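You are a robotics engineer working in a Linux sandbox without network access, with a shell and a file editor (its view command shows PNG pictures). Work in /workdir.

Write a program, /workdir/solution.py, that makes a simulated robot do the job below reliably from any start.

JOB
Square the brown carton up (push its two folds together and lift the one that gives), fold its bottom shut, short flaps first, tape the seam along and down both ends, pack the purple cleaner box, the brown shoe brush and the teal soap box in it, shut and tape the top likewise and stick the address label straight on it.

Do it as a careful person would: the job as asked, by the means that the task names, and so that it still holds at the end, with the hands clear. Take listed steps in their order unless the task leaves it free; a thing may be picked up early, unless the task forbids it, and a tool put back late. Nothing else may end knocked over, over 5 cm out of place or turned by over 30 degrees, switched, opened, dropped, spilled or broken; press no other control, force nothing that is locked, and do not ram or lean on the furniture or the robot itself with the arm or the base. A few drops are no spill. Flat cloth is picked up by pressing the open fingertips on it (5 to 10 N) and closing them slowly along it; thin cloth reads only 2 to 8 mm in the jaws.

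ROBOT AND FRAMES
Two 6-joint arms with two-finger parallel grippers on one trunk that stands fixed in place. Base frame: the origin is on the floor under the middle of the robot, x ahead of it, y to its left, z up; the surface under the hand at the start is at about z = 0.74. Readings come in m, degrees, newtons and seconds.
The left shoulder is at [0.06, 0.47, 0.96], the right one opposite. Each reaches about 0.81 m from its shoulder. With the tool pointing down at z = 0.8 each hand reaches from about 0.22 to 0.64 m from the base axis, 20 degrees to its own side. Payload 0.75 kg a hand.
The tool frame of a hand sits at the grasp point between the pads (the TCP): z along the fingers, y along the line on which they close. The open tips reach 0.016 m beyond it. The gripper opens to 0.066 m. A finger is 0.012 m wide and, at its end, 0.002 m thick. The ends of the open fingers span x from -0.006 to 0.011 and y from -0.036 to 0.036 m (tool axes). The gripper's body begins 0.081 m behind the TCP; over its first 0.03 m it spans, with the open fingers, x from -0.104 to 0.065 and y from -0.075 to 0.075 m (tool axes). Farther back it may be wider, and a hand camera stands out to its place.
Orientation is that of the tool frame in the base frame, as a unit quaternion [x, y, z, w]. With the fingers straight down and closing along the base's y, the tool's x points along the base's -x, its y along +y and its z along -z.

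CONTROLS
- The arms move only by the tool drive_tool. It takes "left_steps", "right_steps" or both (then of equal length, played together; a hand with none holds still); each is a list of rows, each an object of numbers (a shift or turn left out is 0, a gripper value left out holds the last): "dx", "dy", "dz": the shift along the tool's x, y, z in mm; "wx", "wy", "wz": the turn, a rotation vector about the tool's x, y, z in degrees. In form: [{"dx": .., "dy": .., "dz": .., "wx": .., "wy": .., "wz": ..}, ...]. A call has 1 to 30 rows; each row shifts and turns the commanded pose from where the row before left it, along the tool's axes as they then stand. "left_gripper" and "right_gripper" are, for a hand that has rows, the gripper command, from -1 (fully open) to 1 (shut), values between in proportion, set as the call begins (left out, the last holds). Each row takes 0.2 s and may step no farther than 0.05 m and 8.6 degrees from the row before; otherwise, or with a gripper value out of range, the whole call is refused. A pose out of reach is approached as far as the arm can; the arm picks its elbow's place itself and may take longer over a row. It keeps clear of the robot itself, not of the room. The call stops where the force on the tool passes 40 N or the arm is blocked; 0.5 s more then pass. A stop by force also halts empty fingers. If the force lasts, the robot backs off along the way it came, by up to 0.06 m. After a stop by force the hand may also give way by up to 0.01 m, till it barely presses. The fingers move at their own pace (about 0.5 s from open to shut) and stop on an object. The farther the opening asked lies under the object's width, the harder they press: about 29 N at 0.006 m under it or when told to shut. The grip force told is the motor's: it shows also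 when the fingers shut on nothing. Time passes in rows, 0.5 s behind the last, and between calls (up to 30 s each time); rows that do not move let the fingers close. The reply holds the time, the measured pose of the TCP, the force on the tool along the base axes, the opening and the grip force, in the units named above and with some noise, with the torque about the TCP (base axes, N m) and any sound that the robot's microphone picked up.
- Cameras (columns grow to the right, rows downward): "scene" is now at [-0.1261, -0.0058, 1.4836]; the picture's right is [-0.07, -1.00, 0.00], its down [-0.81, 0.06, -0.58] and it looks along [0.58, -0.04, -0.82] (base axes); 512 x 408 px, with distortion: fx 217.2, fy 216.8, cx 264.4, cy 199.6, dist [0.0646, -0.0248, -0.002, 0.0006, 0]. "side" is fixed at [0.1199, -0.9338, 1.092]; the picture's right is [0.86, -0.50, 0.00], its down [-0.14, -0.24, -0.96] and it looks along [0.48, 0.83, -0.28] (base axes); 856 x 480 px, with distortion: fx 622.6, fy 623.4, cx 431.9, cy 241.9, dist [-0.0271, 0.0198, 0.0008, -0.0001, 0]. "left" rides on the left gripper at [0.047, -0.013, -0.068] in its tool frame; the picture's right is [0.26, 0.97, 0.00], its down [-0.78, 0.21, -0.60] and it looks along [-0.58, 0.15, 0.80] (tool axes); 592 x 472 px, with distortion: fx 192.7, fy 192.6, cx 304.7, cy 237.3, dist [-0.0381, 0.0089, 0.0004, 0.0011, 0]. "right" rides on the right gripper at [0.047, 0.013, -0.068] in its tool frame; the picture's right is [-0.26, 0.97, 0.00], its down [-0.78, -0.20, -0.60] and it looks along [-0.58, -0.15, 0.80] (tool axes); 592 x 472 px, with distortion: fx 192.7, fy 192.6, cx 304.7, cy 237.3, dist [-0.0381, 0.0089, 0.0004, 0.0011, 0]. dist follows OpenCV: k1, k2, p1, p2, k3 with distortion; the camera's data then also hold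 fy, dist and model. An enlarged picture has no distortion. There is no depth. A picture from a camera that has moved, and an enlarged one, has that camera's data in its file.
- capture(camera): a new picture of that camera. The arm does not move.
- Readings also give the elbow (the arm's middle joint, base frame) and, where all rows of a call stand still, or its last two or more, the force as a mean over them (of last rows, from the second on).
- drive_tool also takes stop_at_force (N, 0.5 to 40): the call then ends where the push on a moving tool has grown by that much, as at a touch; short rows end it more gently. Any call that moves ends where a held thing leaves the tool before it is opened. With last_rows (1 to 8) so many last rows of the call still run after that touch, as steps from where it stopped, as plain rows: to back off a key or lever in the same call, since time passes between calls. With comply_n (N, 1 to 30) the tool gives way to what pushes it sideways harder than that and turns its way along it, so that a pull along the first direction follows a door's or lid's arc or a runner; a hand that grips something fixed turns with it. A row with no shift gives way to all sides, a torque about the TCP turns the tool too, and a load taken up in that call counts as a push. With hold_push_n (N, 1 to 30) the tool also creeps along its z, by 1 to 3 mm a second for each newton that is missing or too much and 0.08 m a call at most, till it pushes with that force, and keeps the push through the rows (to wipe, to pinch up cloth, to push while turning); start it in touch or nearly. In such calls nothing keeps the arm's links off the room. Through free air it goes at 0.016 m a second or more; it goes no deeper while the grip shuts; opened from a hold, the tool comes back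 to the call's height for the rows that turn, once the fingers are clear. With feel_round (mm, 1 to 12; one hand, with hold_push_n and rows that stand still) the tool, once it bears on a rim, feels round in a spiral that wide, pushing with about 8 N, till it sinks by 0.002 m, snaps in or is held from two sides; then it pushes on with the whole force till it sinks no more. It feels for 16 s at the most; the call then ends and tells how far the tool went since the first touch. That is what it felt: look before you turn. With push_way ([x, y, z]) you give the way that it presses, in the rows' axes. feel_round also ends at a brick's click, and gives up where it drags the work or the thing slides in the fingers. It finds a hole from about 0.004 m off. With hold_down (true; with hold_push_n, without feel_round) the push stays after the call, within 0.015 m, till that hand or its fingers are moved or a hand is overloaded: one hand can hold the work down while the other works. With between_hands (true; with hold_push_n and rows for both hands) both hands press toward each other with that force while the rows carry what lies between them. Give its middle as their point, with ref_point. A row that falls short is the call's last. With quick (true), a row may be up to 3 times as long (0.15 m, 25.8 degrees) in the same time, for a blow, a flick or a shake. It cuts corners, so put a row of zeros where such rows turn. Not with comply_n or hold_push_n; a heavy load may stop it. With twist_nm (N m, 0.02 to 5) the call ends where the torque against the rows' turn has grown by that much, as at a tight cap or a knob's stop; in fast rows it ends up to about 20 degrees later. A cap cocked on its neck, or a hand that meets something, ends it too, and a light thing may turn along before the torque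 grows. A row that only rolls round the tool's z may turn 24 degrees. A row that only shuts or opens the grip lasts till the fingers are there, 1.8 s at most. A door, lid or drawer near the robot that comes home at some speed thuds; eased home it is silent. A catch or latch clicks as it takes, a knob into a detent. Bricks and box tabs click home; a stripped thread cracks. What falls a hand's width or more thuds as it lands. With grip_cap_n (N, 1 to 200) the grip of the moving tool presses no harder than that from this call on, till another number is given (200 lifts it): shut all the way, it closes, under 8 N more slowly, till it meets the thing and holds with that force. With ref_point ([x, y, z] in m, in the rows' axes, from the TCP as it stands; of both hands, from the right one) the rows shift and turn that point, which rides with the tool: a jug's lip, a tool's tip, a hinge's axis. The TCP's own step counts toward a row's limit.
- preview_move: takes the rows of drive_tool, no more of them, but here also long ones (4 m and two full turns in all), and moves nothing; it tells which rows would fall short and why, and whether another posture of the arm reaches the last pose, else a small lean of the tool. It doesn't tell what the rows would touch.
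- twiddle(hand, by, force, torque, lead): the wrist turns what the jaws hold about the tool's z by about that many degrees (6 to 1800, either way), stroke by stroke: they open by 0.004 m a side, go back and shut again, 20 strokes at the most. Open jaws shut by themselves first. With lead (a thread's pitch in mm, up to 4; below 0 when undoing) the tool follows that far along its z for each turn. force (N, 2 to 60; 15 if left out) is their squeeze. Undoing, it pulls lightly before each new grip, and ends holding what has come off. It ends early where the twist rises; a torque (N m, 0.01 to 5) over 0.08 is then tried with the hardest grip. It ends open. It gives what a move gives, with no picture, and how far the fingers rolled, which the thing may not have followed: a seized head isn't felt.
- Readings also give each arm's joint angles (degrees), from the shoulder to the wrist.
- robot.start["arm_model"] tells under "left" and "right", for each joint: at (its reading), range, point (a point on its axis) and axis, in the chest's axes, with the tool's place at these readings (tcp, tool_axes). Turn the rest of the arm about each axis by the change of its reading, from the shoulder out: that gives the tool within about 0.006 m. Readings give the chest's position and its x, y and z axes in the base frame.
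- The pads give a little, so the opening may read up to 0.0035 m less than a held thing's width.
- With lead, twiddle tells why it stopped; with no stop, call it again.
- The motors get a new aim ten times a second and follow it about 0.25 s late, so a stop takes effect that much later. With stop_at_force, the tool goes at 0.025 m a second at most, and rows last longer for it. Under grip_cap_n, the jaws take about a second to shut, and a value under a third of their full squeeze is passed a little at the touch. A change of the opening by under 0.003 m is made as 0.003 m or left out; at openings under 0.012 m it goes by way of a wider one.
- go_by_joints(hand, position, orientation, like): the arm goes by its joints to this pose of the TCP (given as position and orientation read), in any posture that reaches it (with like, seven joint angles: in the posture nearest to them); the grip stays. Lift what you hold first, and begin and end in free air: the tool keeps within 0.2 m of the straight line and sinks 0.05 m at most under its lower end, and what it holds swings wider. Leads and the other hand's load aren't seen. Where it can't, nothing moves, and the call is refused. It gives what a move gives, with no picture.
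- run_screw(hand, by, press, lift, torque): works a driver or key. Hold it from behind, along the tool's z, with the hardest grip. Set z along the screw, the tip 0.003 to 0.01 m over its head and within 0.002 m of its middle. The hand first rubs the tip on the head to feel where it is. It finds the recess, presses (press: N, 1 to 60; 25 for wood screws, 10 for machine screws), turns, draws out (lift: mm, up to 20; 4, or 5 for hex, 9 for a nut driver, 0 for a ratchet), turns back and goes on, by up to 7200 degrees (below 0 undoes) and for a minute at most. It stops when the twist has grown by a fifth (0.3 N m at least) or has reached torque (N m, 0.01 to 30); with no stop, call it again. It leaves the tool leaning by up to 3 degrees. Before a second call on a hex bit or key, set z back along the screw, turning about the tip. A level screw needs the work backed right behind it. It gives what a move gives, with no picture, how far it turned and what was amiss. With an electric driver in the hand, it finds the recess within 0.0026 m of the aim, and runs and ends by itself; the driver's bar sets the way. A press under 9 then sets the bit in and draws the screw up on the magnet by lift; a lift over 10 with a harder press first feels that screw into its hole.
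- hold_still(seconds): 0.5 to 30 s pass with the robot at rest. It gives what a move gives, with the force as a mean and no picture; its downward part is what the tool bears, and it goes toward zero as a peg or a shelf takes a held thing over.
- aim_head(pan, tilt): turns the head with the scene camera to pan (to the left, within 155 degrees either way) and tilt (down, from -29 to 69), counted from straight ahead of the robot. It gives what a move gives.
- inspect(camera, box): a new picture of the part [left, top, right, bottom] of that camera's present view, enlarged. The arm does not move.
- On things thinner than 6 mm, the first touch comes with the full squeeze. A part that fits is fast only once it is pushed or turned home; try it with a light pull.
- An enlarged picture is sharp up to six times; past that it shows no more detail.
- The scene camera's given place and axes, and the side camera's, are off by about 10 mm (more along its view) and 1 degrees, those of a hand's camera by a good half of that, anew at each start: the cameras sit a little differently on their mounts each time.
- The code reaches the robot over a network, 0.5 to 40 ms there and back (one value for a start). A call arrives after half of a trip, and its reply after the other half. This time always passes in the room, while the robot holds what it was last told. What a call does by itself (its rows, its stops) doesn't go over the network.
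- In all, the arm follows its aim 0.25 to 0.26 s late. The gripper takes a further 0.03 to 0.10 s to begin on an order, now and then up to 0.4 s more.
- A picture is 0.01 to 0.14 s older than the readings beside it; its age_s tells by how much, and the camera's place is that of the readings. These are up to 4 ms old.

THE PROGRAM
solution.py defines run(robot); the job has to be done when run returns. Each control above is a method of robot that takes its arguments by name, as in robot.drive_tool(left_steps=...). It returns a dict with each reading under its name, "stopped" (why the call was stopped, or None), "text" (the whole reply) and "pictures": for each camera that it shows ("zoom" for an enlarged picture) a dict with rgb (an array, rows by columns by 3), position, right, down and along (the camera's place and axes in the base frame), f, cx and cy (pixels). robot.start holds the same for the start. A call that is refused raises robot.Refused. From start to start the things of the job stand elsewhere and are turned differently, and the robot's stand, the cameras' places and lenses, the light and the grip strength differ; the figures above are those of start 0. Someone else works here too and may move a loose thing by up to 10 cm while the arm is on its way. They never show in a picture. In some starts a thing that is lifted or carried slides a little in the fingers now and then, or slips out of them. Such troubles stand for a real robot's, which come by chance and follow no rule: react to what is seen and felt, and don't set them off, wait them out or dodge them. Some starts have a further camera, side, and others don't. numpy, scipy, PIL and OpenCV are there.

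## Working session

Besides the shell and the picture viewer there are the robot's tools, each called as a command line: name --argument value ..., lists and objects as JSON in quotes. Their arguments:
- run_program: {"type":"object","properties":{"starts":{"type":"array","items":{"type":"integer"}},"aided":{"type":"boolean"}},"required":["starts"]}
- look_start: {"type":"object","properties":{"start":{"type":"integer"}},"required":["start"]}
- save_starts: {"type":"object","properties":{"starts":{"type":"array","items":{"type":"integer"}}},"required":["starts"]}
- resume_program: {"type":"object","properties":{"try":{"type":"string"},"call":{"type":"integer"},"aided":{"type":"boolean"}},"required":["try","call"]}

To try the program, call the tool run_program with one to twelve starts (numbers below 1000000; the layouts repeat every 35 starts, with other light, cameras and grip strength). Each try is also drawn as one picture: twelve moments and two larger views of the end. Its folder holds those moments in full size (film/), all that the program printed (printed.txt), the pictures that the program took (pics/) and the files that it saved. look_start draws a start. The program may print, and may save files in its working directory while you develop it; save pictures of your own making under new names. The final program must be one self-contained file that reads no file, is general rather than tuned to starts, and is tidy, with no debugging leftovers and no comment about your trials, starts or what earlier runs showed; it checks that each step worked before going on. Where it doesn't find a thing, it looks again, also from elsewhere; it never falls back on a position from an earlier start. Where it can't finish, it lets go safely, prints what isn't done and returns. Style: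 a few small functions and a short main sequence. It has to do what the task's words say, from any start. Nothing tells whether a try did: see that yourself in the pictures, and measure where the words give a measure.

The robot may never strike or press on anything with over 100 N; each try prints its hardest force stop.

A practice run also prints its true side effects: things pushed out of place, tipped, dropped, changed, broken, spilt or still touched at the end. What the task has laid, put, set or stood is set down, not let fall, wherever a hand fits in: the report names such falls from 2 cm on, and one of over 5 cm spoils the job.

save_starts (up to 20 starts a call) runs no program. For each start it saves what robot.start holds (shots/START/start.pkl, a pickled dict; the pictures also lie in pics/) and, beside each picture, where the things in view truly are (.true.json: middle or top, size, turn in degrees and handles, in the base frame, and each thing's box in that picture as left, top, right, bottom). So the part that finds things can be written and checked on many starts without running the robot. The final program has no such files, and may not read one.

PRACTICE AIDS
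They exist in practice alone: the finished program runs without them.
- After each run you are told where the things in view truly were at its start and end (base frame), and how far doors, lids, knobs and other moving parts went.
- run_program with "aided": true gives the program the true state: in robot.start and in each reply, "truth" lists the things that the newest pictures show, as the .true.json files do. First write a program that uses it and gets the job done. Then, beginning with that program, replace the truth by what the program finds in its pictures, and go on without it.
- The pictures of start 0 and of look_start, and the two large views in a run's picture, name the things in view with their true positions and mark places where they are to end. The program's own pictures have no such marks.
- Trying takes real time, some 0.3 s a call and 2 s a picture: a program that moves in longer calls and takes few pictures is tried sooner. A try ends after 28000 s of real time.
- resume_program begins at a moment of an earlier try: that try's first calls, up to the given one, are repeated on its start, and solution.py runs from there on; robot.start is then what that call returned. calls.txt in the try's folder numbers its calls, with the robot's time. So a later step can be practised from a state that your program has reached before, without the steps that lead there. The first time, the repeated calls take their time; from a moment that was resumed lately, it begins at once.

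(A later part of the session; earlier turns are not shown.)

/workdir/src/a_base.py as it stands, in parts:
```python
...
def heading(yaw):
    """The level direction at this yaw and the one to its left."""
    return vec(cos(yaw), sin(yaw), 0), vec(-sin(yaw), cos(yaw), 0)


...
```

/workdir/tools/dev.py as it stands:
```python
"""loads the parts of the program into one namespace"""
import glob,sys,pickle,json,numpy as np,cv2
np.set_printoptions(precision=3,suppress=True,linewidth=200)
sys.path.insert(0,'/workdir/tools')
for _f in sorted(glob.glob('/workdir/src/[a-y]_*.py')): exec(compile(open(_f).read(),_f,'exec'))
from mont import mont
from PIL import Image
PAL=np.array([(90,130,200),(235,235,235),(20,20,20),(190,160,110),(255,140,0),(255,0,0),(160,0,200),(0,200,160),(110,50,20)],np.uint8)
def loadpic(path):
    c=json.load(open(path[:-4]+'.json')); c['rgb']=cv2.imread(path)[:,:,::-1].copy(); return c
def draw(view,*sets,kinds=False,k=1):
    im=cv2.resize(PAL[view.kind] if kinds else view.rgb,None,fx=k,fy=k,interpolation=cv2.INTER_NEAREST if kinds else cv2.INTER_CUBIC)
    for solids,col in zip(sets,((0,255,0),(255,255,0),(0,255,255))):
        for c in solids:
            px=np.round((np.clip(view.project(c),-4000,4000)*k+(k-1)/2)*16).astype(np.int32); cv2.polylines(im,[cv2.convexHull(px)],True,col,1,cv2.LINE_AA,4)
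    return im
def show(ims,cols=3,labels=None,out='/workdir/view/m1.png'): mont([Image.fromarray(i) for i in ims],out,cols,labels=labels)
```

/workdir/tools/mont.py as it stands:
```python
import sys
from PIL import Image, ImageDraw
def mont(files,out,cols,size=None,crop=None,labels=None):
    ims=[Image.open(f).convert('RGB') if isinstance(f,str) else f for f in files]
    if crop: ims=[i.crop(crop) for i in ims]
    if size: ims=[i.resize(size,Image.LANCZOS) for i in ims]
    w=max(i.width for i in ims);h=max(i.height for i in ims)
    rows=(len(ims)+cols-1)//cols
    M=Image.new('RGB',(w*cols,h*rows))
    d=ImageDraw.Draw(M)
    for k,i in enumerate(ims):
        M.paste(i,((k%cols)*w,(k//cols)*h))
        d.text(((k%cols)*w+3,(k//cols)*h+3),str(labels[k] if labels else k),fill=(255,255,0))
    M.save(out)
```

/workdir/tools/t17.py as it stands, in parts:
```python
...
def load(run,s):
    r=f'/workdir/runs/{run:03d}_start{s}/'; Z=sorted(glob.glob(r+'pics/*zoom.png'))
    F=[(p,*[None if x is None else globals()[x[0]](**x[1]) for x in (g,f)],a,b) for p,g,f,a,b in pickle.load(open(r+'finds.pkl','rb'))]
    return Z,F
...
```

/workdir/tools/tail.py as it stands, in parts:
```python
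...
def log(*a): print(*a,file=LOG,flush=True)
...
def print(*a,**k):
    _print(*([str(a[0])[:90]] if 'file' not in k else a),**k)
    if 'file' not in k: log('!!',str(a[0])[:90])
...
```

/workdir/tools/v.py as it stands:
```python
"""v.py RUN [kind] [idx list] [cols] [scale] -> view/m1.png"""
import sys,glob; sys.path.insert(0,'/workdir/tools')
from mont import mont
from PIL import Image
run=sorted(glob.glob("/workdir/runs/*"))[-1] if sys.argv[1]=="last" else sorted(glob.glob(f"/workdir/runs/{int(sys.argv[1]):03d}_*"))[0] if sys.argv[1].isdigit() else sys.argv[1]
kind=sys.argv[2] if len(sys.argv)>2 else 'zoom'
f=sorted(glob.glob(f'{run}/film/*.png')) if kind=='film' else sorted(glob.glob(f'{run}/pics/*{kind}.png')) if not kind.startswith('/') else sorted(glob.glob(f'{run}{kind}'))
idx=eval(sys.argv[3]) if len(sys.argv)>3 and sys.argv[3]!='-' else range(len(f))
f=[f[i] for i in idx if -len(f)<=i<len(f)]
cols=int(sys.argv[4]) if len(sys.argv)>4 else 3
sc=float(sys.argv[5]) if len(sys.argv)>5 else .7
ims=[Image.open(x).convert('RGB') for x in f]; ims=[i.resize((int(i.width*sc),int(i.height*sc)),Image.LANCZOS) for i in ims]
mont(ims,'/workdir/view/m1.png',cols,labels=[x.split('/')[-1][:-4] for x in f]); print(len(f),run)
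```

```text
truly, at the end (base frame, m): brown carton middle [0.388, -0.138, 0.787], turned 156.0 degrees; purple cleaner box middle [0.399, -0.112, 0.768], turned 155.0 degrees; brown carton inside top [0.419, -0.068, 0.748], turned 156.0 degrees; brown shoe brush middle [0.385, -0.032, 0.764], turned 156.0 degrees; teal soap box middle [0.479, -0.08, 0.761], turned -24.0 degrees; address label middle [0.331, 0.053, 0.74], turned -109.0 degrees; folded teal t-shirt middle [0.428, 0.363, 0.771], turned -89.0 degrees; folded teal t-shirt middle [0.431, 0.367, 0.75], turned -91.0 degrees; brown carton front top flap middle [0.404, -0.103, 0.833], turned to 89.7 degrees (shut 90.0, open 0.0); brown carton right top flap middle [0.352, -0.037, 0.829], turned to 90.0 degrees (shut 90.0, open 0.0); red tape gun middle [0.444, -0.572, 0.769], turned 9.0 degrees; brown carton right wall middle [0.317, -0.021, 0.788], turned to 89.2 degrees (shut 90.0, open 0.0); brown carton left top flap middle [0.486, -0.099, 0.829], turned to 90.0 degrees (shut 90.0, open 0.0); brown carton back top flap middle [0.434, -0.032, 0.833], turned to 90.3 degrees (shut 90.0, open 0.0); brown carton back wall middle [0.45, 0.003, 0.788], turned to 90.8 degrees (shut 90.0, open 0.0); brown carton front bottom flap middle [0.404, -0.103, 0.742], turned to 90.0 degrees (shut 90.0, open 0.0)
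truly, parts that move: brown carton back wall turns from 90 (shut) to 0 (open) degrees: 178 at the start, 45 to 178 on the way, 90.8 at the end; brown carton back bottom flap turns from 90 (shut) to 0 (open) degrees: 0 at the start, -1.5 to 90.8 on the way, 90 at the end; brown carton right wall turns from 90 (shut) to 0 (open) degrees: 2 at the start, 2 to 135 on the way, 89.2 at the end; brown carton right bottom flap turns from 90 (shut) to 0 (open) degrees: -0 at the start, -10.1 to 158.9 on the way, 89.7 at the end; brown carton back top flap turns from 90 (shut) to 0 (open) degrees: 0 at the start, -88.7 to 90.3 on the way, 90.3 at the end; brown carton right top flap turns from 90 (shut) to 0 (open) degrees: -0 at the start, -0 to 114.9 on the way, 90 at the end; brown carton front bottom flap turns from 90 (shut) to 0 (open) degrees: 0 at the start, 0 to 90.6 on the way, 90 at the end; brown carton left wall turns from 90 (shut) to 0 (open) degrees: 2 at the start, 2 to 135 on the way, 89.2 at the end
seal_bottom: tape is missing on the near end
seal_bottom: tape is missing on the near end
seal_top: the right arm does not reach
take_label: the label is not to be seen
take_label: the label is not to be seen
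take_label: the label is not to be seen
take_label: the label is not to be seen
take_label: the label is not to be seen
take_label: the label is not to be seen
Not done: take the label; stick it on; press it down

start 2052: the program ran to its end; ended at 1115 s after 778 calls; force stops 3, the hardest at 45 N; side effects: none; picture: runs/100_start2052/film.png
truly, at the start (base frame, m): brown carton middle [0.418, -0.253, 0.742], turned -94.0 degrees; purple cleaner box middle [0.32, -0.041, 0.761], turned -96.0 degrees; brown carton inside top [0.379, -0.251, 0.818], turned -94.0 degrees; brown shoe brush middle [0.452, -0.056, 0.756], turned -54.0 degrees; teal soap box middle [0.448, 0.081, 0.754], turned 78.0 degrees; address label middle [0.545, 0.013, 0.815], turned -89.0 degrees; brown carton left bottom flap middle [0.341, -0.213, 0.748], turned to 0.0 degrees (shut 90.0, open 0.0); brown carton left wall middle [0.421, -0.218, 0.748], turned to 2.0 degrees (shut 90.0, open 0.0); brown carton front bottom flap middle [0.335, -0.248, 0.742], turned to 0.0 degrees (shut 90.0, open 0.0); label feeder middle [0.583, 0.014, 0.777], turned -89.0 degrees; brown carton back bottom flap middle [0.325, -0.397, 0.751], turned to 0.0 degrees (shut 90.0, open 0.0); brown carton back wall middle [0.408, -0.403, 0.751], turned to 178.0 degrees (shut 90.0, open 0.0); brown carton left top flap middle [0.5, -0.224, 0.748], turned to 0.0 degrees (shut 90.0, open 0.0); brown carton front top flap middle [0.502, -0.259, 0.742], turned to 0.0 degrees (shut 90.0, open 0.0); brown carton back top flap middle [0.492, -0.409, 0.751], turned to 0.0 degrees (shut 90.0, open 0.0); folded teal t-shirt middle [0.428, 0.313, 0.771], turned -89.0 degrees
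truly, at the end (base frame, m): brown carton middle [0.399, -0.169, 0.787], turned 178.0 degrees; purple cleaner box middle [0.402, -0.14, 0.768], turned 3.0 degrees; brown carton inside top [0.401, -0.092, 0.748], turned 178.0 degrees; brown shoe brush middle [0.358, -0.07, 0.764], turned 176.0 degrees; teal soap box middle [0.466, -0.075, 0.761], turned 178.0 degrees; address label middle [0.545, 0.014, 0.816], turned -89.0 degrees; folded teal t-shirt middle [0.428, 0.312, 0.771], turned -89.0 degrees; folded teal t-shirt middle [0.431, 0.316, 0.75], turned -91.0 degrees; brown carton front top flap middle [0.4, -0.131, 0.833], turned to 89.7 degrees (shut 90.0, open 0.0); brown carton right top flap middle [0.327, -0.09, 0.829], turned to 90.0 degrees (shut 90.0, open 0.0); brown carton right wall middle [0.289, -0.088, 0.787], turned to 89.3 degrees (shut 90.0, open 0.0); brown carton back top flap middle [0.401, -0.054, 0.833], turned to 90.3 degrees (shut 90.0, open 0.0); brown carton left top flap middle [0.474, -0.095, 0.829], turned to 90.0 degrees (shut 90.0, open 0.0); brown carton front bottom flap middle [0.4, -0.131, 0.742], turned to 90.0 degrees (shut 90.0, open 0.0); brown carton back wall middle [0.402, -0.015, 0.787], turned to 90.7 degrees (shut 90.0, open 0.0); brown carton left wall middle [0.512, -0.096, 0.787], turned to 89.3 degrees (shut 90.0, open 0.0)
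truly, parts that move: brown carton left bottom flap turns from 90 (shut) to 0 (open) degrees: 0 at the start, -11.8 to 158.7 on the way, 89.7 at the end; brown carton left wall turns from 90 (shut) to 0 (open) degrees: 2 at the start, 2 to 135 on the way, 89.3 at the end; brown carton front bottom flap turns from 90 (shut) to 0 (open) degrees: 0 at the start, -1.4 to 91.1 on the way, 90 at the end; brown carton back bottom flap turns from 90 (shut) to 0 (open) degrees: 0 at the start, -0.7 to 91.2 on the way, 90 at the end; brown carton back wall turns from 90 (shut) to 0 (open) degrees: 178 at the start, 45 to 178 on the way, 90.7 at the end; brown carton left top flap turns from 90 (shut) to 0 (open) degrees: 0 at the start, 0 to 120.6 on the way, 90 at the end; brown carton front top flap turns from 90 (shut) to 0 (open) degrees: 0 at the start, -91.1 to 90.3 on the way, 89.7 at the end; brown carton back top flap turns from 90 (shut) to 0 (open) degrees: 0 at the start, -91.1 to 90.3 on the way, 90.3 at the end
pack: the jaws did not close on the thing
seal_top: the right arm does not reach
seal_top: stopped in row 7 (right hand): the force on the tool passed its limit at 43 N (t
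seal_top: stopped in row 7 (right hand): the force on the tool passed its limit at 45 N (t
seal_top: stopped in row 7 (right hand): the force on the tool passed its limit at 41 N (t
seal_top: the right arm does not reach
seal_top: a pose is out of reach
Not done: shut and tape the top; take the label; stick it on; press it down

start 2040: the program ran to its end; ended at 974 s after 709 calls; force stops 0; side effects: none; picture: runs/100_start2040/film.png
truly, at the start (base frame, m): brown carton middle [0.438, -0.145, 0.742], turned -90.0 degrees; purple cleaner box middle [0.315, 0.173, 0.761], turned -95.0 degrees; brown carton inside top [0.398, -0.145, 0.818], turned -90.0 degrees; brown shoe brush middle [0.436, 0.168, 0.756], turned 1.0 degrees; teal soap box middle [0.453, 0.07, 0.754], turned -95.0 degrees; address label middle [0.536, 0.08, 0.815], turned -90.0 degrees; brown carton left bottom flap middle [0.358, -0.11, 0.748], turned to 0.0 degrees (shut 90.0, open 0.0); brown carton front bottom flap middle [0.354, -0.145, 0.742], turned to 0.0 degrees (shut 90.0, open 0.0); brown carton left wall middle [0.438, -0.11, 0.748], turned to 2.0 degrees (shut 90.0, open 0.0); brown carton back bottom flap middle [0.354, -0.295, 0.751], turned to 0.0 degrees (shut 90.0, open 0.0); label feeder middle [0.574, 0.08, 0.777], turned -90.0 degrees; brown carton back wall middle [0.438, -0.295, 0.751], turned to 178.0 degrees (shut 90.0, open 0.0); brown carton left top flap middle [0.518, -0.11, 0.748], turned to 0.0 degrees (shut 90.0, open 0.0); brown carton front top flap middle [0.522, -0.145, 0.742], turned to 0.0 degrees (shut 90.0, open 0.0); folded teal t-shirt middle [0.428, 0.413, 0.771], turned -89.0 degrees; brown carton back top flap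 middle [0.522, -0.295, 0.751], turned to 0.0 degrees (shut 90.0, open 0.0)
truly, at the end (base frame, m): brown carton middle [0.414, -0.13, 0.787], turned 169.0 degrees; purple cleaner box middle [0.416, -0.103, 0.768], turned -11.0 degrees; brown carton inside top [0.429, -0.055, 0.748], turned 169.0 degrees; brown shoe brush middle [0.384, -0.029, 0.764], turned -12.0 degrees; teal soap box middle [0.488, -0.05, 0.761], turned -11.0 degrees; address label middle [0.417, -0.094, 0.836], turned -101.0 degrees; folded teal t-shirt middle [0.429, 0.404, 0.771], turned -88.0 degrees; folded teal t-shirt middle [0.429, 0.422, 0.75], turned -90.0 degrees; brown carton front top flap middle [0.421, -0.093, 0.833], turned to 89.9 degrees (shut 90.0, open 0.0); red tape gun middle [0.447, -0.521, 0.769], turned 10.0 degrees; brown carton right top flap middle [0.355, -0.04, 0.829], turned to 89.8 degrees (shut 90.0, open 0.0); brown carton back top flap middle [0.433, -0.016, 0.833], turned to 90.1 degrees (shut 90.0, open 0.0); brown carton back wall middle [0.44, 0.021, 0.787], turned to 91.2 degrees (shut 90.0, open 0.0); brown carton right wall middle [0.317, -0.033, 0.787], turned to 88.8 degrees (shut 90.0, open 0.0); brown carton left top flap middle [0.499, -0.069, 0.829], turned to 89.8 degrees (shut 90.0, open 0.0); brown carton front bottom flap middle [0.421, -0.093, 0.742], turned to 90.0 degrees (shut 90.0, open 0.0)
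truly, parts that move: brown carton left bottom flap turns from 90 (shut) to 0 (open) degrees: 0 at the start, -6.9 to 158.5 on the way, 89.7 at the end; brown carton front bottom flap turns from 90 (shut) to 0 (open) degrees: 0 at the start, -1.4 to 90.5 on the way, 90 at the end; brown carton left wall turns from 90 (shut) to 0 (open) degrees: 2 at the start, 2 to 135 on the way, 88.8 at the end; brown carton back bottom flap turns from 90 (shut) to 0 (open) degrees: 0 at the start, -1.5 to 90.5 on the way, 90 at the end; brown carton back wall turns from 90 (shut) to 0 (open) degrees: 178 at the start, 45 to 178 on the way, 91.2 at the end; brown carton left top flap turns from 90 (shut) to 0 (open) degrees: 0 at the start, 0 to 119.7 on the way, 89.8 at the end; brown carton front top flap turns from 90 (shut) to 0 (open) degrees: 0 at the start, -87.6 to 90.3 on the way, 89.9 at the end; brown carton back top flap turns from 90 (shut) to 0 (open) degrees: 0 at the start, -87.7 to 90.3 on the way, 90.1 at the end
pack: stopped in row 7 (left hand): the held thing left the tool; the commanded pose is no
pack: stopped in row 6 (left hand): the held thing left the tool; the commanded pose is no

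start 2039: the program ran to its end; ended at 936 s after 695 calls; force stops 0; side effects: none; picture: runs/100_start2039/film.png
truly, at the start (base frame, m): brown carton middle [0.383, -0.148, 0.742], turned -82.0 degrees; purple cleaner box middle [0.284, 0.102, 0.761], turned -88.0 degrees; brown carton inside top [0.344, -0.154, 0.818], turned -82.0 degrees; brown shoe brush middle [0.355, 0.051, 0.756], turned -84.0 degrees; teal soap box middle [0.456, 0.088, 0.754], turned -87.0 degrees; address label middle [0.54, 0.04, 0.815], turned -74.0 degrees; brown carton back bottom flap middle [0.322, -0.309, 0.751], turned to 0.0 degrees (shut 90.0, open 0.0); brown carton back wall middle [0.405, -0.297, 0.751], turned to 178.0 degrees (shut 90.0, open 0.0); brown carton front bottom flap middle [0.3, -0.16, 0.742], turned to 0.0 degrees (shut 90.0, open 0.0); brown carton left bottom flap middle [0.299, -0.125, 0.748], turned to 0.0 degrees (shut 90.0, open 0.0); brown carton left wall middle [0.378, -0.114, 0.748], turned to 2.0 degrees (shut 90.0, open 0.0); brown carton right bottom flap middle [0.331, -0.343, 0.744], turned to -0.0 degrees (shut 90.0, open 0.0); brown carton right wall middle [0.41, -0.332, 0.744], turned to 2.0 degrees (shut 90.0, open 0.0); brown carton back top flap middle [0.488, -0.285, 0.751], turned to 0.0 degrees (shut 90.0, open 0.0); label feeder middle [0.576, 0.05, 0.777], turned -74.0 degrees; brown carton left top flap middle [0.457, -0.102, 0.748], turned to 0.0 degrees (shut 90.0, open 0.0)
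truly, at the end (base frame, m): brown carton middle [0.395, -0.158, 0.787], turned 160.0 degrees; address label middle [0.408, -0.123, 0.835], turned -109.0 degrees; folded teal t-shirt middle [0.428, 0.413, 0.771], turned -89.0 degrees; brown carton front top flap middle [0.408, -0.122, 0.833], turned to 89.9 degrees (shut 90.0, open 0.0); folded teal t-shirt middle [0.431, 0.417, 0.75], turned -91.0 degrees; brown carton right top flap middle [0.35, -0.06, 0.829], turned to 89.9 degrees (shut 90.0, open 0.0); red tape gun middle [0.486, -0.515, 0.769], turned 68.0 degrees; brown carton left top flap middle [0.488, -0.111, 0.829], turned to 89.8 degrees (shut 90.0, open 0.0); brown carton right wall middle [0.314, -0.047, 0.787], turned to 88.6 degrees (shut 90.0, open 0.0); brown carton back top flap middle [0.431, -0.049, 0.833], turned to 90.2 degrees (shut 90.0, open 0.0); brown carton back wall middle [0.444, -0.013, 0.787], turned to 91.4 degrees (shut 90.0, open 0.0); brown carton left wall middle [0.524, -0.124, 0.787], turned to 88.6 degrees (shut 90.0, open 0.0); yellow knob middle [0.313, -0.682, 0.75], turned 90.0 degrees
truly, parts that move: brown carton back bottom flap turns from 90 (shut) to 0 (open) degrees: 0 at the start, -1 to 90.6 on the way, 90 at the end; brown carton back wall turns from 90 (shut) to 0 (open) degrees: 178 at the start, 45 to 178 on the way, 91.4 at the end; brown carton front bottom flap turns from 90 (shut) to 0 (open) degrees: 0 at the start, -0.4 to 90.6 on the way, 90 at the end; brown carton left bottom flap turns from 90 (shut) to 0 (open) degrees: 0 at the start, -9.1 to 159.3 on the way, 89.7 at the end; brown carton left wall turns from 90 (shut) to 0 (open) degrees: 2 at the start, 2 to 135 on the way, 88.6 at the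 end; brown carton right bottom flap turns from 90 (shut) to 0 (open) degrees: -0 at the start, -7.2 to 158.7 on the way, 89.7 at the end; brown carton right wall turns from 90 (shut) to 0 (open) degrees: 2 at the start, 2 to 135 on the way, 88.6 at the end; brown carton back top flap turns from 90 (shut) to 0 (open) degrees: 0 at the start, -84.8 to 90.3 on the way, 90.2 at the end
seal_top: stopped in row 25 (right hand): the held thing left the tool; the commanded pose

start 2058: the program ran to its end; ended at 915 s after 642 calls; force stops 0; side effects: none; picture: runs/100_start2058/film.png
truly, at the start (base frame, m): purple cleaner box middle [0.32, 0.111, 0.761], turned 95.0 degrees; brown carton inside top [0.448, -0.195, 0.818], turned -90.0 degrees; brown shoe brush middle [0.413, 0.121, 0.756], turned 126.0 degrees; teal soap box middle [0.502, 0.067, 0.754], turned 90.0 degrees; address label middle [0.586, 0.03, 0.815], turned -90.0 degrees; brown carton front bottom flap middle [0.404, -0.195, 0.742], turned to 0.0 degrees (shut 90.0, open 0.0); brown carton left bottom flap middle [0.408, -0.16, 0.748], turned to 0.0 degrees (shut 90.0, open 0.0); brown carton back bottom flap middle [0.404, -0.345, 0.751], turned to 0.0 degrees (shut 90.0, open 0.0); brown carton right bottom flap middle [0.408, -0.38, 0.744], turned to -0.0 degrees (shut 90.0, open 0.0); brown carton left wall middle [0.488, -0.16, 0.748], turned to 2.0 degrees (shut 90.0, open 0.0); brown carton back wall middle [0.488, -0.345, 0.751], turned to 178.0 degrees (shut 90.0, open 0.0); brown carton right wall middle [0.488, -0.38, 0.744], turned to 2.0 degrees (shut 90.0, open 0.0); brown carton left top flap middle [0.568, -0.16, 0.748], turned to 0.0 degrees (shut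 90.0, open 0.0); brown carton front top flap middle [0.572, -0.195, 0.742], turned to 0.0 degrees (shut 90.0, open 0.0); brown carton back top flap middle [0.572, -0.345, 0.751], turned to 0.0 degrees (shut 90.0, open 0.0); brown carton right top flap middle [0.568, -0.38, 0.744], turned to -0.0 degrees (shut 90.0, open 0.0)
truly, at the end (base frame, m): brown carton middle [0.393, -0.129, 0.787], turned 158.0 degrees; purple cleaner box middle [0.406, -0.1, 0.768], turned 159.0 degrees; brown carton inside top [0.421, -0.058, 0.748], turned 158.0 degrees; brown shoe brush middle [0.385, -0.022, 0.764], turned 157.0 degrees; teal soap box middle [0.483, -0.064, 0.761], turned 160.0 degrees; address label middle [0.408, -0.093, 0.835], turned -109.0 degrees; folded teal t-shirt middle [0.478, 0.363, 0.771], turned -89.0 degrees; folded teal t-shirt middle [0.481, 0.367, 0.75], turned -91.0 degrees; brown carton front top flap middle [0.407, -0.093, 0.833], turned to 89.6 degrees (shut 90.0, open 0.0); brown carton right top flap middle [0.352, -0.029, 0.829], turned to 89.9 degrees (shut 90.0, open 0.0); brown carton right wall middle [0.317, -0.015, 0.787], turned to 89.1 degrees (shut 90.0, open 0.0); brown carton back top flap middle [0.434, -0.021, 0.833], turned to 90.2 degrees (shut 90.0, open 0.0); brown carton back wall middle [0.448, 0.015, 0.787], turned to 90.9 degrees (shut 90.0, open 0.0); brown carton left top flap middle [0.489, -0.085, 0.829], turned to 89.9 degrees (shut 90.0, open 0.0); brown carton front bottom flap middle [0.407, -0.093, 0.742], turned to 90.0 degrees (shut 90.0, open 0.0); red tape gun middle [0.5, -0.578, 0.769], turned 10.0 degrees
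truly, parts that move: brown carton front bottom flap turns from 90 (shut) to 0 (open) degrees: 0 at the start, -2.3 to 90.7 on the way, 90 at the end; brown carton left bottom flap turns from 90 (shut) to 0 (open) degrees: 0 at the start, -8.8 to 158.8 on the way, 89.7 at the end; brown carton back bottom flap turns from 90 (shut) to 0 (open) degrees: 0 at the start, -1.5 to 90.9 on the way, 90 at the end; brown carton right bottom flap turns from 90 (shut) to 0 (open) degrees: -0 at the start, -7.5 to 158.6 on the way, 89.7 at the end; brown carton left wall turns from 90 (shut) to 0 (open) degrees: 2 at the start, 2 to 135 on the way, 89.1 at the end; brown carton back wall turns from 90 (shut) to 0 (open) degrees: 178 at the start, 45 to 178 on the way, 90.9 at the end; brown carton right wall turns from 90 (shut) to 0 (open) degrees: 2 at the start, 2 to 135 on the way, 89.1 at the end; brown carton left top flap turns from 90 (shut) to 0 (open) degrees: 0 at the start, 0 to 118.5 on the way, 89.9 at the end
stand_up: a pose is out of reach

start 2033: the program ran to its end; ended at 888 s after 617 calls; force stops 0; side effects: none; picture: runs/100_start2033/film.png
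truly, at the start (base frame, m): brown carton middle [0.418, -0.168, 0.742], turned -69.0 degrees; purple cleaner box middle [0.286, 0.036, 0.761], turned -91.0 degrees; brown carton inside top [0.381, -0.182, 0.818], turned -69.0 degrees; brown shoe brush middle [0.378, 0.028, 0.756], turned -91.0 degrees; teal soap box middle [0.455, 0.03, 0.754], turned -2.0 degrees; address label middle [0.546, 0.045, 0.815], turned -80.0 degrees; brown carton back bottom flap middle [0.393, -0.338, 0.751], turned to 0.0 degrees (shut 90.0, open 0.0); brown carton back wall middle [0.471, -0.308, 0.751], turned to 178.0 degrees (shut 90.0, open 0.0); brown carton right bottom flap middle [0.409, -0.369, 0.744], turned to -0.0 degrees (shut 90.0, open 0.0); brown carton right wall middle [0.484, -0.341, 0.744], turned to 2.0 degrees (shut 90.0, open 0.0); label feeder middle [0.583, 0.051, 0.777], turned -80.0 degrees; brown carton left wall middle [0.405, -0.135, 0.748], turned to 2.0 degrees (shut 90.0, open 0.0); brown carton left top flap middle [0.48, -0.106, 0.748], turned to 0.0 degrees (shut 90.0, open 0.0); brown carton left bottom flap middle [0.331, -0.164, 0.748], turned to 0.0 degrees (shut 90.0, open 0.0); brown carton back top flap middle [0.55, -0.278, 0.751], turned to 0.0 degrees (shut 90.0, open 0.0); brown carton right top flap middle [0.558, -0.312, 0.744], turned to -0.0 degrees (shut 90.0, open 0.0)
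truly, at the end (base frame, m): brown carton middle [0.411, -0.167, 0.787], turned 167.0 degrees; purple cleaner box middle [0.42, -0.137, 0.768], turned -13.0 degrees; brown carton inside top [0.429, -0.092, 0.748], turned 167.0 degrees; brown shoe brush middle [0.386, -0.065, 0.764], turned -15.0 degrees; teal soap box middle [0.492, -0.089, 0.761], turned -11.0 degrees; address label middle [0.422, -0.129, 0.835], turned -102.0 degrees; folded teal t-shirt middle [0.428, 0.363, 0.771], turned -89.0 degrees; folded teal t-shirt middle [0.431, 0.367, 0.75], turned -91.0 degrees; brown carton front top flap middle [0.42, -0.13, 0.833], turned to 89.9 degrees (shut 90.0, open 0.0); brown carton right top flap middle [0.357, -0.074, 0.829], turned to 89.9 degrees (shut 90.0, open 0.0); red tape gun middle [0.433, -0.534, 0.769], turned 3.0 degrees; brown carton right wall middle [0.319, -0.066, 0.787], turned to 89.0 degrees (shut 90.0, open 0.0); brown carton left top flap middle [0.5, -0.11, 0.829], turned to 89.9 degrees (shut 90.0, open 0.0); brown carton front bottom flap middle [0.42, -0.13, 0.742], turned to 90.0 degrees (shut 90.0, open 0.0); brown carton back top flap middle [0.436, -0.054, 0.833], turned to 90.2 degrees (shut 90.0, open 0.0); brown carton right bottom flap middle [0.357, -0.074, 0.745], turned to 89.7 degrees (shut 90.0, open 0.0)
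truly, parts that move: brown carton back bottom flap turns from 90 (shut) to 0 (open) degrees: 0 at the start, -1.9 to 90.6 on the way, 90 at the end; brown carton back wall turns from 90 (shut) to 0 (open) degrees: 178 at the start, 45 to 178 on the way, 91 at the end; brown carton right bottom flap turns from 90 (shut) to 0 (open) degrees: -0 at the start, -9.1 to 158.8 on the way, 89.7 at the end; brown carton right wall turns from 90 (shut) to 0 (open) degrees: 2 at the start, 2 to 135 on the way, 89 at the end; brown carton left wall turns from 90 (shut) to 0 (open) degrees: 2 at the start, 2 to 135 on the way, 89 at the end; brown carton left top flap turns from 90 (shut) to 0 (open) degrees: 0 at the start, 0 to 116.8 on the way, 89.9 at the end; brown carton left bottom flap turns from 90 (shut) to 0 (open) degrees: 0 at the start, -10.7 to 159 on the way, 89.7 at the end; brown carton back top flap turns from 90 (shut) to 0 (open) degrees: 0 at the start, -83.5 to 90.3 on the way, 90.2 at the end

start 2036: the program ran to its end; ended at 905 s after 634 calls; force stops 0; side effects: none; picture: runs/100_start2036/film.png
truly, at the start (base frame, m): brown carton middle [0.504, -0.121, 0.742], turned -90.0 degrees; purple cleaner box middle [0.422, 0.077, 0.761], turned 90.0 degrees; brown carton inside top [0.464, -0.121, 0.818], turned -90.0 degrees; brown shoe brush middle [0.489, 0.113, 0.756], turned -91.0 degrees; teal soap box middle [0.555, 0.1, 0.754], turned -94.0 degrees; address label middle [0.619, 0.081, 0.815], turned -90.0 degrees; brown carton front bottom flap middle [0.42, -0.121, 0.742], turned to 0.0 degrees (shut 90.0, open 0.0); brown carton left bottom flap middle [0.424, -0.086, 0.748], turned to 0.0 degrees (shut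 90.0, open 0.0); brown carton back bottom flap middle [0.419, -0.271, 0.751], turned to 0.0 degrees (shut 90.0, open 0.0); brown carton left wall middle [0.504, -0.086, 0.748], turned to 2.0 degrees (shut 90.0, open 0.0); brown carton back wall middle [0.503, -0.271, 0.751], turned to 178.0 degrees (shut 90.0, open 0.0); brown carton left top flap middle [0.584, -0.087, 0.748], turned to 0.0 degrees (shut 90.0, open 0.0); brown carton front top flap middle [0.588, -0.122, 0.742], turned to 0.0 degrees (shut 90.0, open 0.0); brown carton back top flap middle [0.587, -0.272, 0.751], turned to 0.0 degrees (shut 90.0, open 0.0); label feeder middle [0.657, 0.082, 0.777], turned -90.0 degrees; folded teal t-shirt middle [0.528, 0.413, 0.771], turned -89.0 degrees
truly, at the end (base frame, m): brown carton middle [0.41, -0.079, 0.787], turned 161.0 degrees; purple cleaner box middle [0.419, -0.048, 0.768], turned 162.0 degrees; brown carton inside top [0.435, -0.006, 0.748], turned 161.0 degrees; brown shoe brush middle [0.401, 0.023, 0.764], turned 161.0 degrees; teal soap box middle [0.498, -0.011, 0.761], turned -18.0 degrees; address label middle [0.425, -0.04, 0.835], turned -108.0 degrees; brown carton right top flap middle [0.367, 0.018, 0.829], turned to 89.9 degrees (shut 90.0, open 0.0); brown carton right wall middle [0.331, 0.031, 0.787], turned to 90.6 degrees (shut 90.0, open 0.0); brown carton back top flap middle [0.45, 0.03, 0.833], turned to 90.2 degrees (shut 90.0, open 0.0); brown carton back wall middle [0.462, 0.066, 0.787], turned to 89.4 degrees (shut 90.0, open 0.0); folded teal t-shirt middle [0.528, 0.413, 0.771], turned -89.0 degrees; brown carton right bottom flap middle [0.367, 0.018, 0.745], turned to 89.7 degrees (shut 90.0, open 0.0); brown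 carton front top flap middle [0.423, -0.043, 0.833], turned to 89.9 degrees (shut 90.0, open 0.0); folded teal t-shirt middle [0.531, 0.417, 0.75], turned -91.0 degrees; brown carton back bottom flap middle [0.45, 0.03, 0.742], turned to 90.0 degrees (shut 90.0, open 0.0); red tape gun middle [0.579, -0.498, 0.769], turned 23.0 degrees
truly, parts that move: brown carton front bottom flap turns from 90 (shut) to 0 (open) degrees: 0 at the start, -0.2 to 90.7 on the way, 90 at the end; brown carton left bottom flap turns from 90 (shut) to 0 (open) degrees: 0 at the start, -8.3 to 159.2 on the way, 89.7 at the end; brown carton back bottom flap turns from 90 (shut) to 0 (open) degrees: 0 at the start, -0.5 to 90.9 on the way, 90 at the end; brown carton left wall turns from 90 (shut) to 0 (open) degrees: 2 at the start, 2 to 135 on the way, 90.6 at the end; brown carton back wall turns from 90 (shut) to 0 (open) degrees: 178 at the start, 45 to 178 on the way, 89.4 at the end; brown carton left top flap turns from 90 (shut) to 0 (open) degrees: 0 at the start, 0 to 119.5 on the way, 89.9 at the end; brown carton front top flap turns from 90 (shut) to 0 (open) degrees: 0 at the start, -86.7 to 90.3 on the way, 89.9 at the end; brown carton back top flap turns from 90 (shut) to 0 (open) degrees: 0 at the start, -85.8 to 90.3 on the way, 90.2 at the end
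stand_up: a pose is out of reach
```

```bash
cd /workdir/tools
for s in 2046 2049 2059; do echo "--- $s"; grep -n "^D near\|bare.*near\|^!!\|^== [6-9]\|^== 1[34]" ../runs/100_start$s/log.txt | cut -c1-110 | head -34; done
```

```text
--- 2046
97:!! square_up: stopped in row 1 (right hand): the force on the tool passed its limit at 40 N (
167:== 6 seal_bottom after call 184 t=260.0 real 304
292:D near h-31 sag15 d25 w23.5  > w23.5 
314:D near h-31 sag15 d25 w23.5  > w23.5 
325:D near h-44 sag20 d13 w22.3 R > w22.3 R
344:D near h-16 sag15 d21 w22.3  > w22.3 
366:D near h-16 sag16 d25 w22.3  > w22.3 
392:     bare pic98 near .##
393:!! seal_bottom: tape is missing on the near end
437:D near h-31 sag44 d9 w22.0 R > w22.0 R
453:D near h-44 sag35 d17 w22.3  > w22.3 
475:D near h-44 sag33 d25 w22.6  > w22.6 
497:D near h-16 sag28 d25 w22.6  > w22.6 
519:D near h-16 sag28 d25 w22.6  > w22.6 
544:     bare pic131 near .##
545:!! seal_bottom: tape is missing on the near end
594:D near h-31 sag26 d17 w20.6 R > w20.6 R
617:D near h-44 sag11 d25 w20.0  > w20.0 
639:D near h-44 sag13 d25 w19.7  > w19.7 
661:D near h-16 sag8 d25 w19.7  > w19.7 
683:D near h-16 sag8 d25 w19.7  > w19.7 
710:     bare pic168 near .##
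711:!! seal_bottom: tape is missing on the near end
756:D near h-31 sag5 d9 w21.7 R > w21.7 R
768:!! seal_bottom: the right arm does not reach
830:D near h-31 sag16 d9 w21.7 R > w21.7 R
846:D near h-44 sag2 d17 w22.3  > w22.6 
854:D near h-44 sag-2 d9 w22.6 R > w22.6 R
870:!! seal_bottom: the right arm does not reach
930:D near h-31 sag10 d9 w21.7 R > w21.7 R
946:!! seal_bottom: the right arm does not reach
962:!! Not done: shut and tape the bottom; turn it over; open the top; pack the cleaner box; pack
--- 2049
151:== 6 seal_bottom after call 169 t=249.2 real 284
274:D near h-31 sag17 d25 w22.7  > w22.7 
297:D near h-31 sag16 d25 w22.4  > w22.7 
319:D near h-44 sag18 d25 w22.4  > w22.4 
342:D near h-44 sag17 d25 w22.4  > w22.4 
364:D near h-16 sag16 d25 w22.2  > w22.0 
386:D near h-16 sag15 d25 w22.2  > w22.2 
410:     bare pic106 near ...
411:!! seal_bottom: tape is missing on the near end
454:D near h-31 sag38 d9 w22.0 R > w21.8 R
465:D near h-44 sag31 d13 w22.2 R > w22.0 R
484:D near h-16 sag19 d21 w22.7  > w22.7 
508:D near h-16 sag18 d25 w22.7  > w22.7 
534:     bare pic130 near .##
535:!! seal_bottom: tape is missing on the near end
581:D near h-31 sag15 d9 w22.0 R > w21.8 R
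590:D near h-44 sag15 d9 w21.8 R > w21.8 R
599:D near h-16 sag14 d9 w22.0 R > w22.0 RR
624:     bare pic143 near ###
625:== 7 turn_over after call 624 t=807.1 real 1226
637:== 8 open_top after call 635 t=830.2 real 1253
649:== 9 pack after call 646 t=856.3 real 1275
723:== 13 seal_top after call 716 t=961.3 real 1385
864:D near h-31 sag2 d25 w22.4 R > w22.4 R
884:!! seal_top: the right arm does not reach
948:D near h-31 sag11 d21 w22.2 R > w22.0 R
960:D near h-44 sag9 d13 w22.2 R > w22.2 R
971:D near h-16 sag10 d13 w22.2 R > w22.2 RR
996:     bare pic215 near ###
997:== 14 take_label after call 981 t=1315.9 real 2041
1002:!! take_label: the label is not to be seen
1012:!! take_label: the label is not to be seen
1022:!! take_label: the label is not to be seen
1032:!! take_label: the label is not to be seen
--- 2059
105:!! square_up: stopped in row 8 (right hand): the force on the tool passed its limit at 40 N (
202:== 6 seal_bottom after call 219 t=304.6 real 351
320:D near h-31 sag35 d9 w21.9 R > w21.9 R
337:D near h-44 sag26 d17 w22.3  > w22.3 
359:D near h-44 sag21 d25 w23.0  > w23.7 
381:D near h-16 sag19 d25 w22.1  > w22.1 
404:D near h-16 sag15 d25 w22.1  > w22.1 
428:     bare pic102 near #..
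429:!! seal_bottom: tape is missing on the near end
475:D near h-31 sag47 d9 w22.1 R > w22.1 R
492:D near h-44 sag35 d17 w23.0  > w23.2 
514:D near h-44 sag28 d25 w23.7  > w23.7 
536:D near h-16 sag27 d25 w23.7  > w23.7 
559:D near h-16 sag28 d25 w23.7  > w23.7 
584:     bare pic135 near #..
585:!! seal_bottom: tape is missing on the near end
628:D near h-31 sag48 d9 w23.2 R > w23.0 R
637:D near h-44 sag40 d9 w23.2 R > w23.5 R
655:D near h-16 sag36 d17 w23.0  > w23.0 
679:D near h-16 sag37 d25 w23.0  > w23.0 
705:     bare pic157 near ##.
706:== 7 turn_over after call 703 t=867.9 real 1254
719:== 8 open_top after call 715 t=891.2 real 1280
731:== 9 pack after call 726 t=916.2 real 1303
734:!! pack: there is no room for the hand round the cleaner box
820:!! pack: the soap box did not get to its place
860:== 13 seal_top after call 850 t=1089.5 real 1514
990:D near h-31 sag41 d9 w22.5 R > w22.3 R
1002:D near h-44 sag41 d13 w23.7 R > w23.7 RR
1022:D near h-16 sag33 d21 w22.3  > w22.1 
1034:D near h-16 sag42 d13 w22.1 R > w22.1 R
1041:!! seal_top: stopped in row 22 (right hand): the held thing left the tool; the commanded pose
1050:!! seal_top: the tape gun is not to be seen
1058:!! seal_top: the tape gun is not to be seen
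```

```bash
cd /workdir/tools; sed -n '151,300p' ../runs/100_start2049/log.txt | grep -v "^ *gun\|seam:\|far_end:[0-9] \|tack" | cut -c1-120 | sed -n '1,14p;34,75p'
```

```text
== 6 seal_bottom after call 169 t=249.2 real 284
 170  250.6 shut_long_flaps:3    d3  L[1 0 4] w66 F16 R[0 1 4] w66 F17 
 171  256.3 shut_long_flaps:4    d25 L[-1  2 -1] w66 F4 R[0 1 2] w66 F12 
     find pic47 shut_long_flaps:4 carton (0.361 -0.087 -16) left0 right2 0.2s
 173  257.9 shut_long_flaps:5    d4  L[-2 -1  0] w66 F5 R[-2  1  0] w66 F6 
 174  258.6 shut_long_flaps:5    d1  L[ 0 -1 -2] w66 F14 
 175  259.4 shut_long_flaps:5    d1  L[ 0  1 -1] w66 F14 R[-1  2  0] w66 F6 
 176  261.7 shut_long_flaps:6    d9  L[ 9  4 11] w66 F15 R[3 1 7] w66 F13 
 177  263.7 hold_shut:3          d7  L[ 3 -2 13] w66 F12 R[ 4  6 14] w66 F17 
 178  269.2 hold_shut:6          h0  
 179  271.1 hold_shut:7          d7  L[  1 -11  38] w66 F23 
 180  272.9 hold_shut:8          d6  R[-3  1  2] w66 F8 
     find pic48 hold_shut:9 carton (0.366 -0.079 -15) right54 0.2s
 182  278.3 take_gun:2           d23 R[0 3 1] w55 F13 
     line pic63 [47  3 12] 2 > [47 -6 11] -1 None
     line pic64 [-1  5 10] 2 > [-1 -1 10] -0 None
     line pic65 [-47   7  10] 2 > [-47   0  10] 0 None
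     line pic66 [-102    3    4] 2 > [-102    2    4] 1 None
 261  368.4 near_end:1           d21 R[ 2 -3 -6] w22 F2 
     line pic67 [-119  -23   16] -4 > [-118  -14   16] -2 None
 264  370.0 near_end:1           d2  R[ 1 -3 -7] w22 F4 
 265  370.9 near_end:1           d1  R[ 2 -1 -2] w22 F10 
 266  371.6 near_end:1           d1  R[ 2 -1 -2] w22 F13 
 267  373.1 near_end:2           d5  R[2 0 0] w22 F13 
 268  374.9 near_end:7           d6  R[0 0 3] w22 F13 
     line pic68 [-142   -6  -22] -2 > [-142   -3  -22] -2 None
 271  376.5 near_end:7           d2  R[0 0 1] w22 F19 
 272  378.1 near_end:7           d5  R[-12   4   3] w22 F22 
     line pic69 [-130    8  -25] 1 > [-130    9  -25] 1 None
 275  379.7 near_end:7           d2  R[-13   4   2] w22 F22 
     line pic70 [-128    6  -25] -0 > [-128    7  -25] -0 None
 278  381.4 near_end:7           d2  R[-14   5   3] w22 F22 
     line pic71 [-125    6  -25] -1 > [-125    7  -25] -1 None
 281  382.9 near_end:7           d2  R[-16   5   3] w22 F23 
     line pic72 [-123    9  -25] -0 > [-123    8  -25] -1 None
 284  384.5 near_end:7           d2  R[-17   5   2] w23 F23 
     line pic73 [-120   14  -24] 1 > [-120   12  -24] 0 None
 287  386.1 near_end:7           d2  R[-17   4   1] w23 F23 
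 288  387.8 near_end:7           d6  R[-1  0 -1] w23 F11 
D near h-31 sag17 d25 w22.7  > w22.7 
 289  388.8 near_end:7           d2  R[-1  0  0] w23 F10 
     line pic74 [-143    8  -27] 1 > [-143    3  -27] -0 None
 292  390.5 near_end:7           d2  R[-1  2  0] w23 F19 
 293  391.2 near_end:7           d1  R[ 0  0 -1] w23 F19 
 294  392.8 near_end:7           d5  R[-3  1  0] w23 F19 
     line pic75 [-120   14  -22] 3 > [-120    8  -22] 1 None
 297  394.6 near_end:7           d2  R[-7  1  1] w23 F20 
     line pic76 [-120   16  -22] 3 > [-120   10  -22] 1 None
 300  396.3 near_end:7           d2  R[-10   2   2] w22 F21 
     line pic77 [-120   19  -21] 3 > [-119   12  -21] 1 None
 303  398.1 near_end:7           d2  R[-14   2   2] w22 F22 
     line pic78 [-120   25  -20] 5 > [-119   21  -20] 3 None
 306  399.8 near_end:7           d2  R[-16   3   4] w22 F15 
     line pic79 [-119   21  -20] 4 > [-118   14  -20] 2 None
 309  401.6 near_end:7           d2  R[-16   3   2] w23 F23 
 310  403.3 near_end:7           d6  R[ 0 -1  0] w23 F10 
```

```bash
cd /workdir/tools; cat > /tmp/t15.py <<'E'
from dev import *
import sys,re
# for each near stroke: lean as the program believes (from lines.pkl), sag, result
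for d in sorted(glob.glob('/workdir/runs/100_*')+glob.glob('/workdir/runs/097_*')):
    L={l[0]:l for l in pickle.load(open(d+'/lines.pkl','rb'))}; last=None; out=[]; first=True
    for line in open(d+'/log.txt'):
        if m:=re.search(r'line pic(\d+)',line): last=int(m[1])
        if line.startswith('== 13'): out.append('|| TOP')
        if line.startswith('D near h-31') or line.startswith('D near h-16'):
            _,_,_,(p,R),held,box,_=L[last]; u,w=heading(box['yaw']); n=R@held[1][:,0]; k=R@held[1][:,2]
            out.append(f"[{line.split()[2][2:]} s{line.split()[3][3:]} l{math.degrees(math.atan2(n@u,-n[2])):.0f} t{math.degrees(math.asin(k[2])):.0f} {line.split()[4]}{'R' if ' R' in line else '--'}]")
    print(d[14:],' '.join(out[:7]))
E
PYTHONPATH=.:$PYTHONPATH python /tmp/t15.py; python v.py ../runs/100_start2049 zoom "[68,71,73,79]" 4 0.6
```

```text
097_start1998 [31 s21 l85 t-0 d9R] [16 s13 l85 t0 d9R] || TOP [31 s40 l77 t10 d9R] [31 s47 l76 t7 d9R] [31 s46 l73 t5 d9R] [31 s46 l74 t6 d9R]
097_start2000 [31 s41 l85 t-1 d9R] [16 s38 l85 t-0 d9R] || TOP [31 s38 l77 t14 d9R]
097_start2002 [31 s42 l85 t-1 d13R] [16 s39 l85 t-1 d13R] || TOP [31 s42 l77 t10 d9R] [31 s45 l74 t3 d9R] [31 s46 l75 t7 d9R] [31 s42 l73 t4 d9R]
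097_start2004 [31 s47 l86 t3 d9R] [16 s45 l85 t-1 d9R] || TOP [31 s34 l76 t13 d17R] [16 s-2 l77 t15 d25R]
097_start2005 [31 s43 l86 t-0 d9R] [16 s21 l87 t0 d25--] [16 s22 l85 t-1 d25--] [31 s47 l84 t-1 d9R] [16 s28 l87 t-0 d25--] [16 s28 l88 t-1 d25--] || TOP
097_start2007 [31 s37 l83 t-1 d13R] [16 s35 l85 t-0 d9R] || TOP [31 s41 l74 t11 d9R] [31 s40 l75 t12 d9R] [16 s15 l75 t14 d25--] [16 s15 l77 t15 d25--]
097_start2010 [31 s38 l85 t-1 d9R] [16 s38 l85 t-0 d9R] || TOP [31 s39 l73 t10 d21R] [16 s27 l75 t11 d25R]
097_start2029 [31 s38 l85 t-0 d9R] [16 s28 l85 t-0 d9R] || TOP [31 s39 l72 t12 d9R] [16 s38 l73 t11 d25--] [16 s42 l72 t8 d25--]
097_start31 [31 s13 l86 t-1 d9R] [16 s11 l83 t0 d9R] || TOP [31 s34 l74 t11 d9R] [16 s38 l71 t12 d25R]
097_start33 [31 s37 l84 t0 d13R] [16 s13 l81 t-0 d25--] [16 s10 l89 t0 d25--] || TOP [31 s39 l72 t9 d13R] [31 s42 l70 t9 d17R] [31 s44 l68 t7 d17R]
100_start2033 [31 s40 l85 t-0 d9R] [16 s39 l85 t-0 d9R] || TOP [31 s43 l71 t11 d9R] [16 s43 l76 t12 d9R]
100_start2036 [31 s14 l84 t-0 d13R] [16 s12 l84 t-0 d13R] || TOP [31 s39 l73 t10 d13R] [16 s39 l76 t12 d9R]
100_start2039 [31 s43 l84 t-0 d9R] [16 s41 l82 t-1 d9R] || TOP [31 s46 l71 t8 d25R] [16 s40 l73 t11 d25--] [16 s41 l74 t11 d25--]
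100_start2040 [31 s43 l86 t-1 d9R] [16 s34 l87 t-0 d25--] [16 s35 l87 t-1 d25--] || TOP [31 s29 l75 t11 d17R] [16 s32 l77 t12 d9R]
100_start2044 [31 s45 l85 t-0 d9R] [16 s46 l85 t-1 d9R] || TOP [31 s48 l71 t3 d17R] [16 s30 l75 t12 d25--] [16 s33 l75 t13 d25--]
100_start2046 [31 s15 l84 t-1 d25--] [31 s15 l84 t-2 d25--] [16 s15 l84 t-1 d21--] [16 s16 l84 t-2 d25--] [31 s44 l85 t-0 d9R] [16 s28 l84 t-1 d25--] [16 s28 l84 t-1 d25--]
100_start2049 [31 s17 l83 t-1 d25--] [31 s16 l83 t-1 d25--] [16 s16 l88 t-0 d25--] [16 s15 l84 t-1 d25--] [31 s38 l82 t-1 d9R] [16 s19 l82 t-1 d21--] [16 s18 l84 t-1 d25--]
100_start2052 [31 s1 l85 t0 d9R] [16 s-1 l85 t0 d9R] || TOP [31 s-1 l66 t13 d9R] [16 s-3 l74 t15 d9R]
100_start2058 [31 s29 l85 t-0 d9R] [16 s32 l86 t-0 d9R] || TOP [31 s44 l69 t2 d9R] [16 s39 l73 t3 d9R]
100_start2059 [31 s35 l85 t-1 d9R] [16 s19 l85 t-1 d25--] [16 s15 l85 t0 d25--] [31 s47 l85 t-1 d9R] [16 s27 l85 t-0 d25--] [16 s28 l85 t-0 d25--] [31 s48 l85 t-1 d9R]
100_start2060 [31 s27 l86 t0 d9R] [16 s15 l79 t-0 d25--] [16 s12 l79 t0 d9R] || TOP [31 s45 l74 t13 d13R] [16 s43 l74 t10 d9R]
100_start2064 [31 s44 l85 t-0 d13R] [16 s43 l85 t-0 d9R] || TOP [31 s44 l72 t5 d17R] [16 s39 l75 t10 d17--] [16 s40 l73 t9 d25--]
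4 ../runs/100_start2049
```

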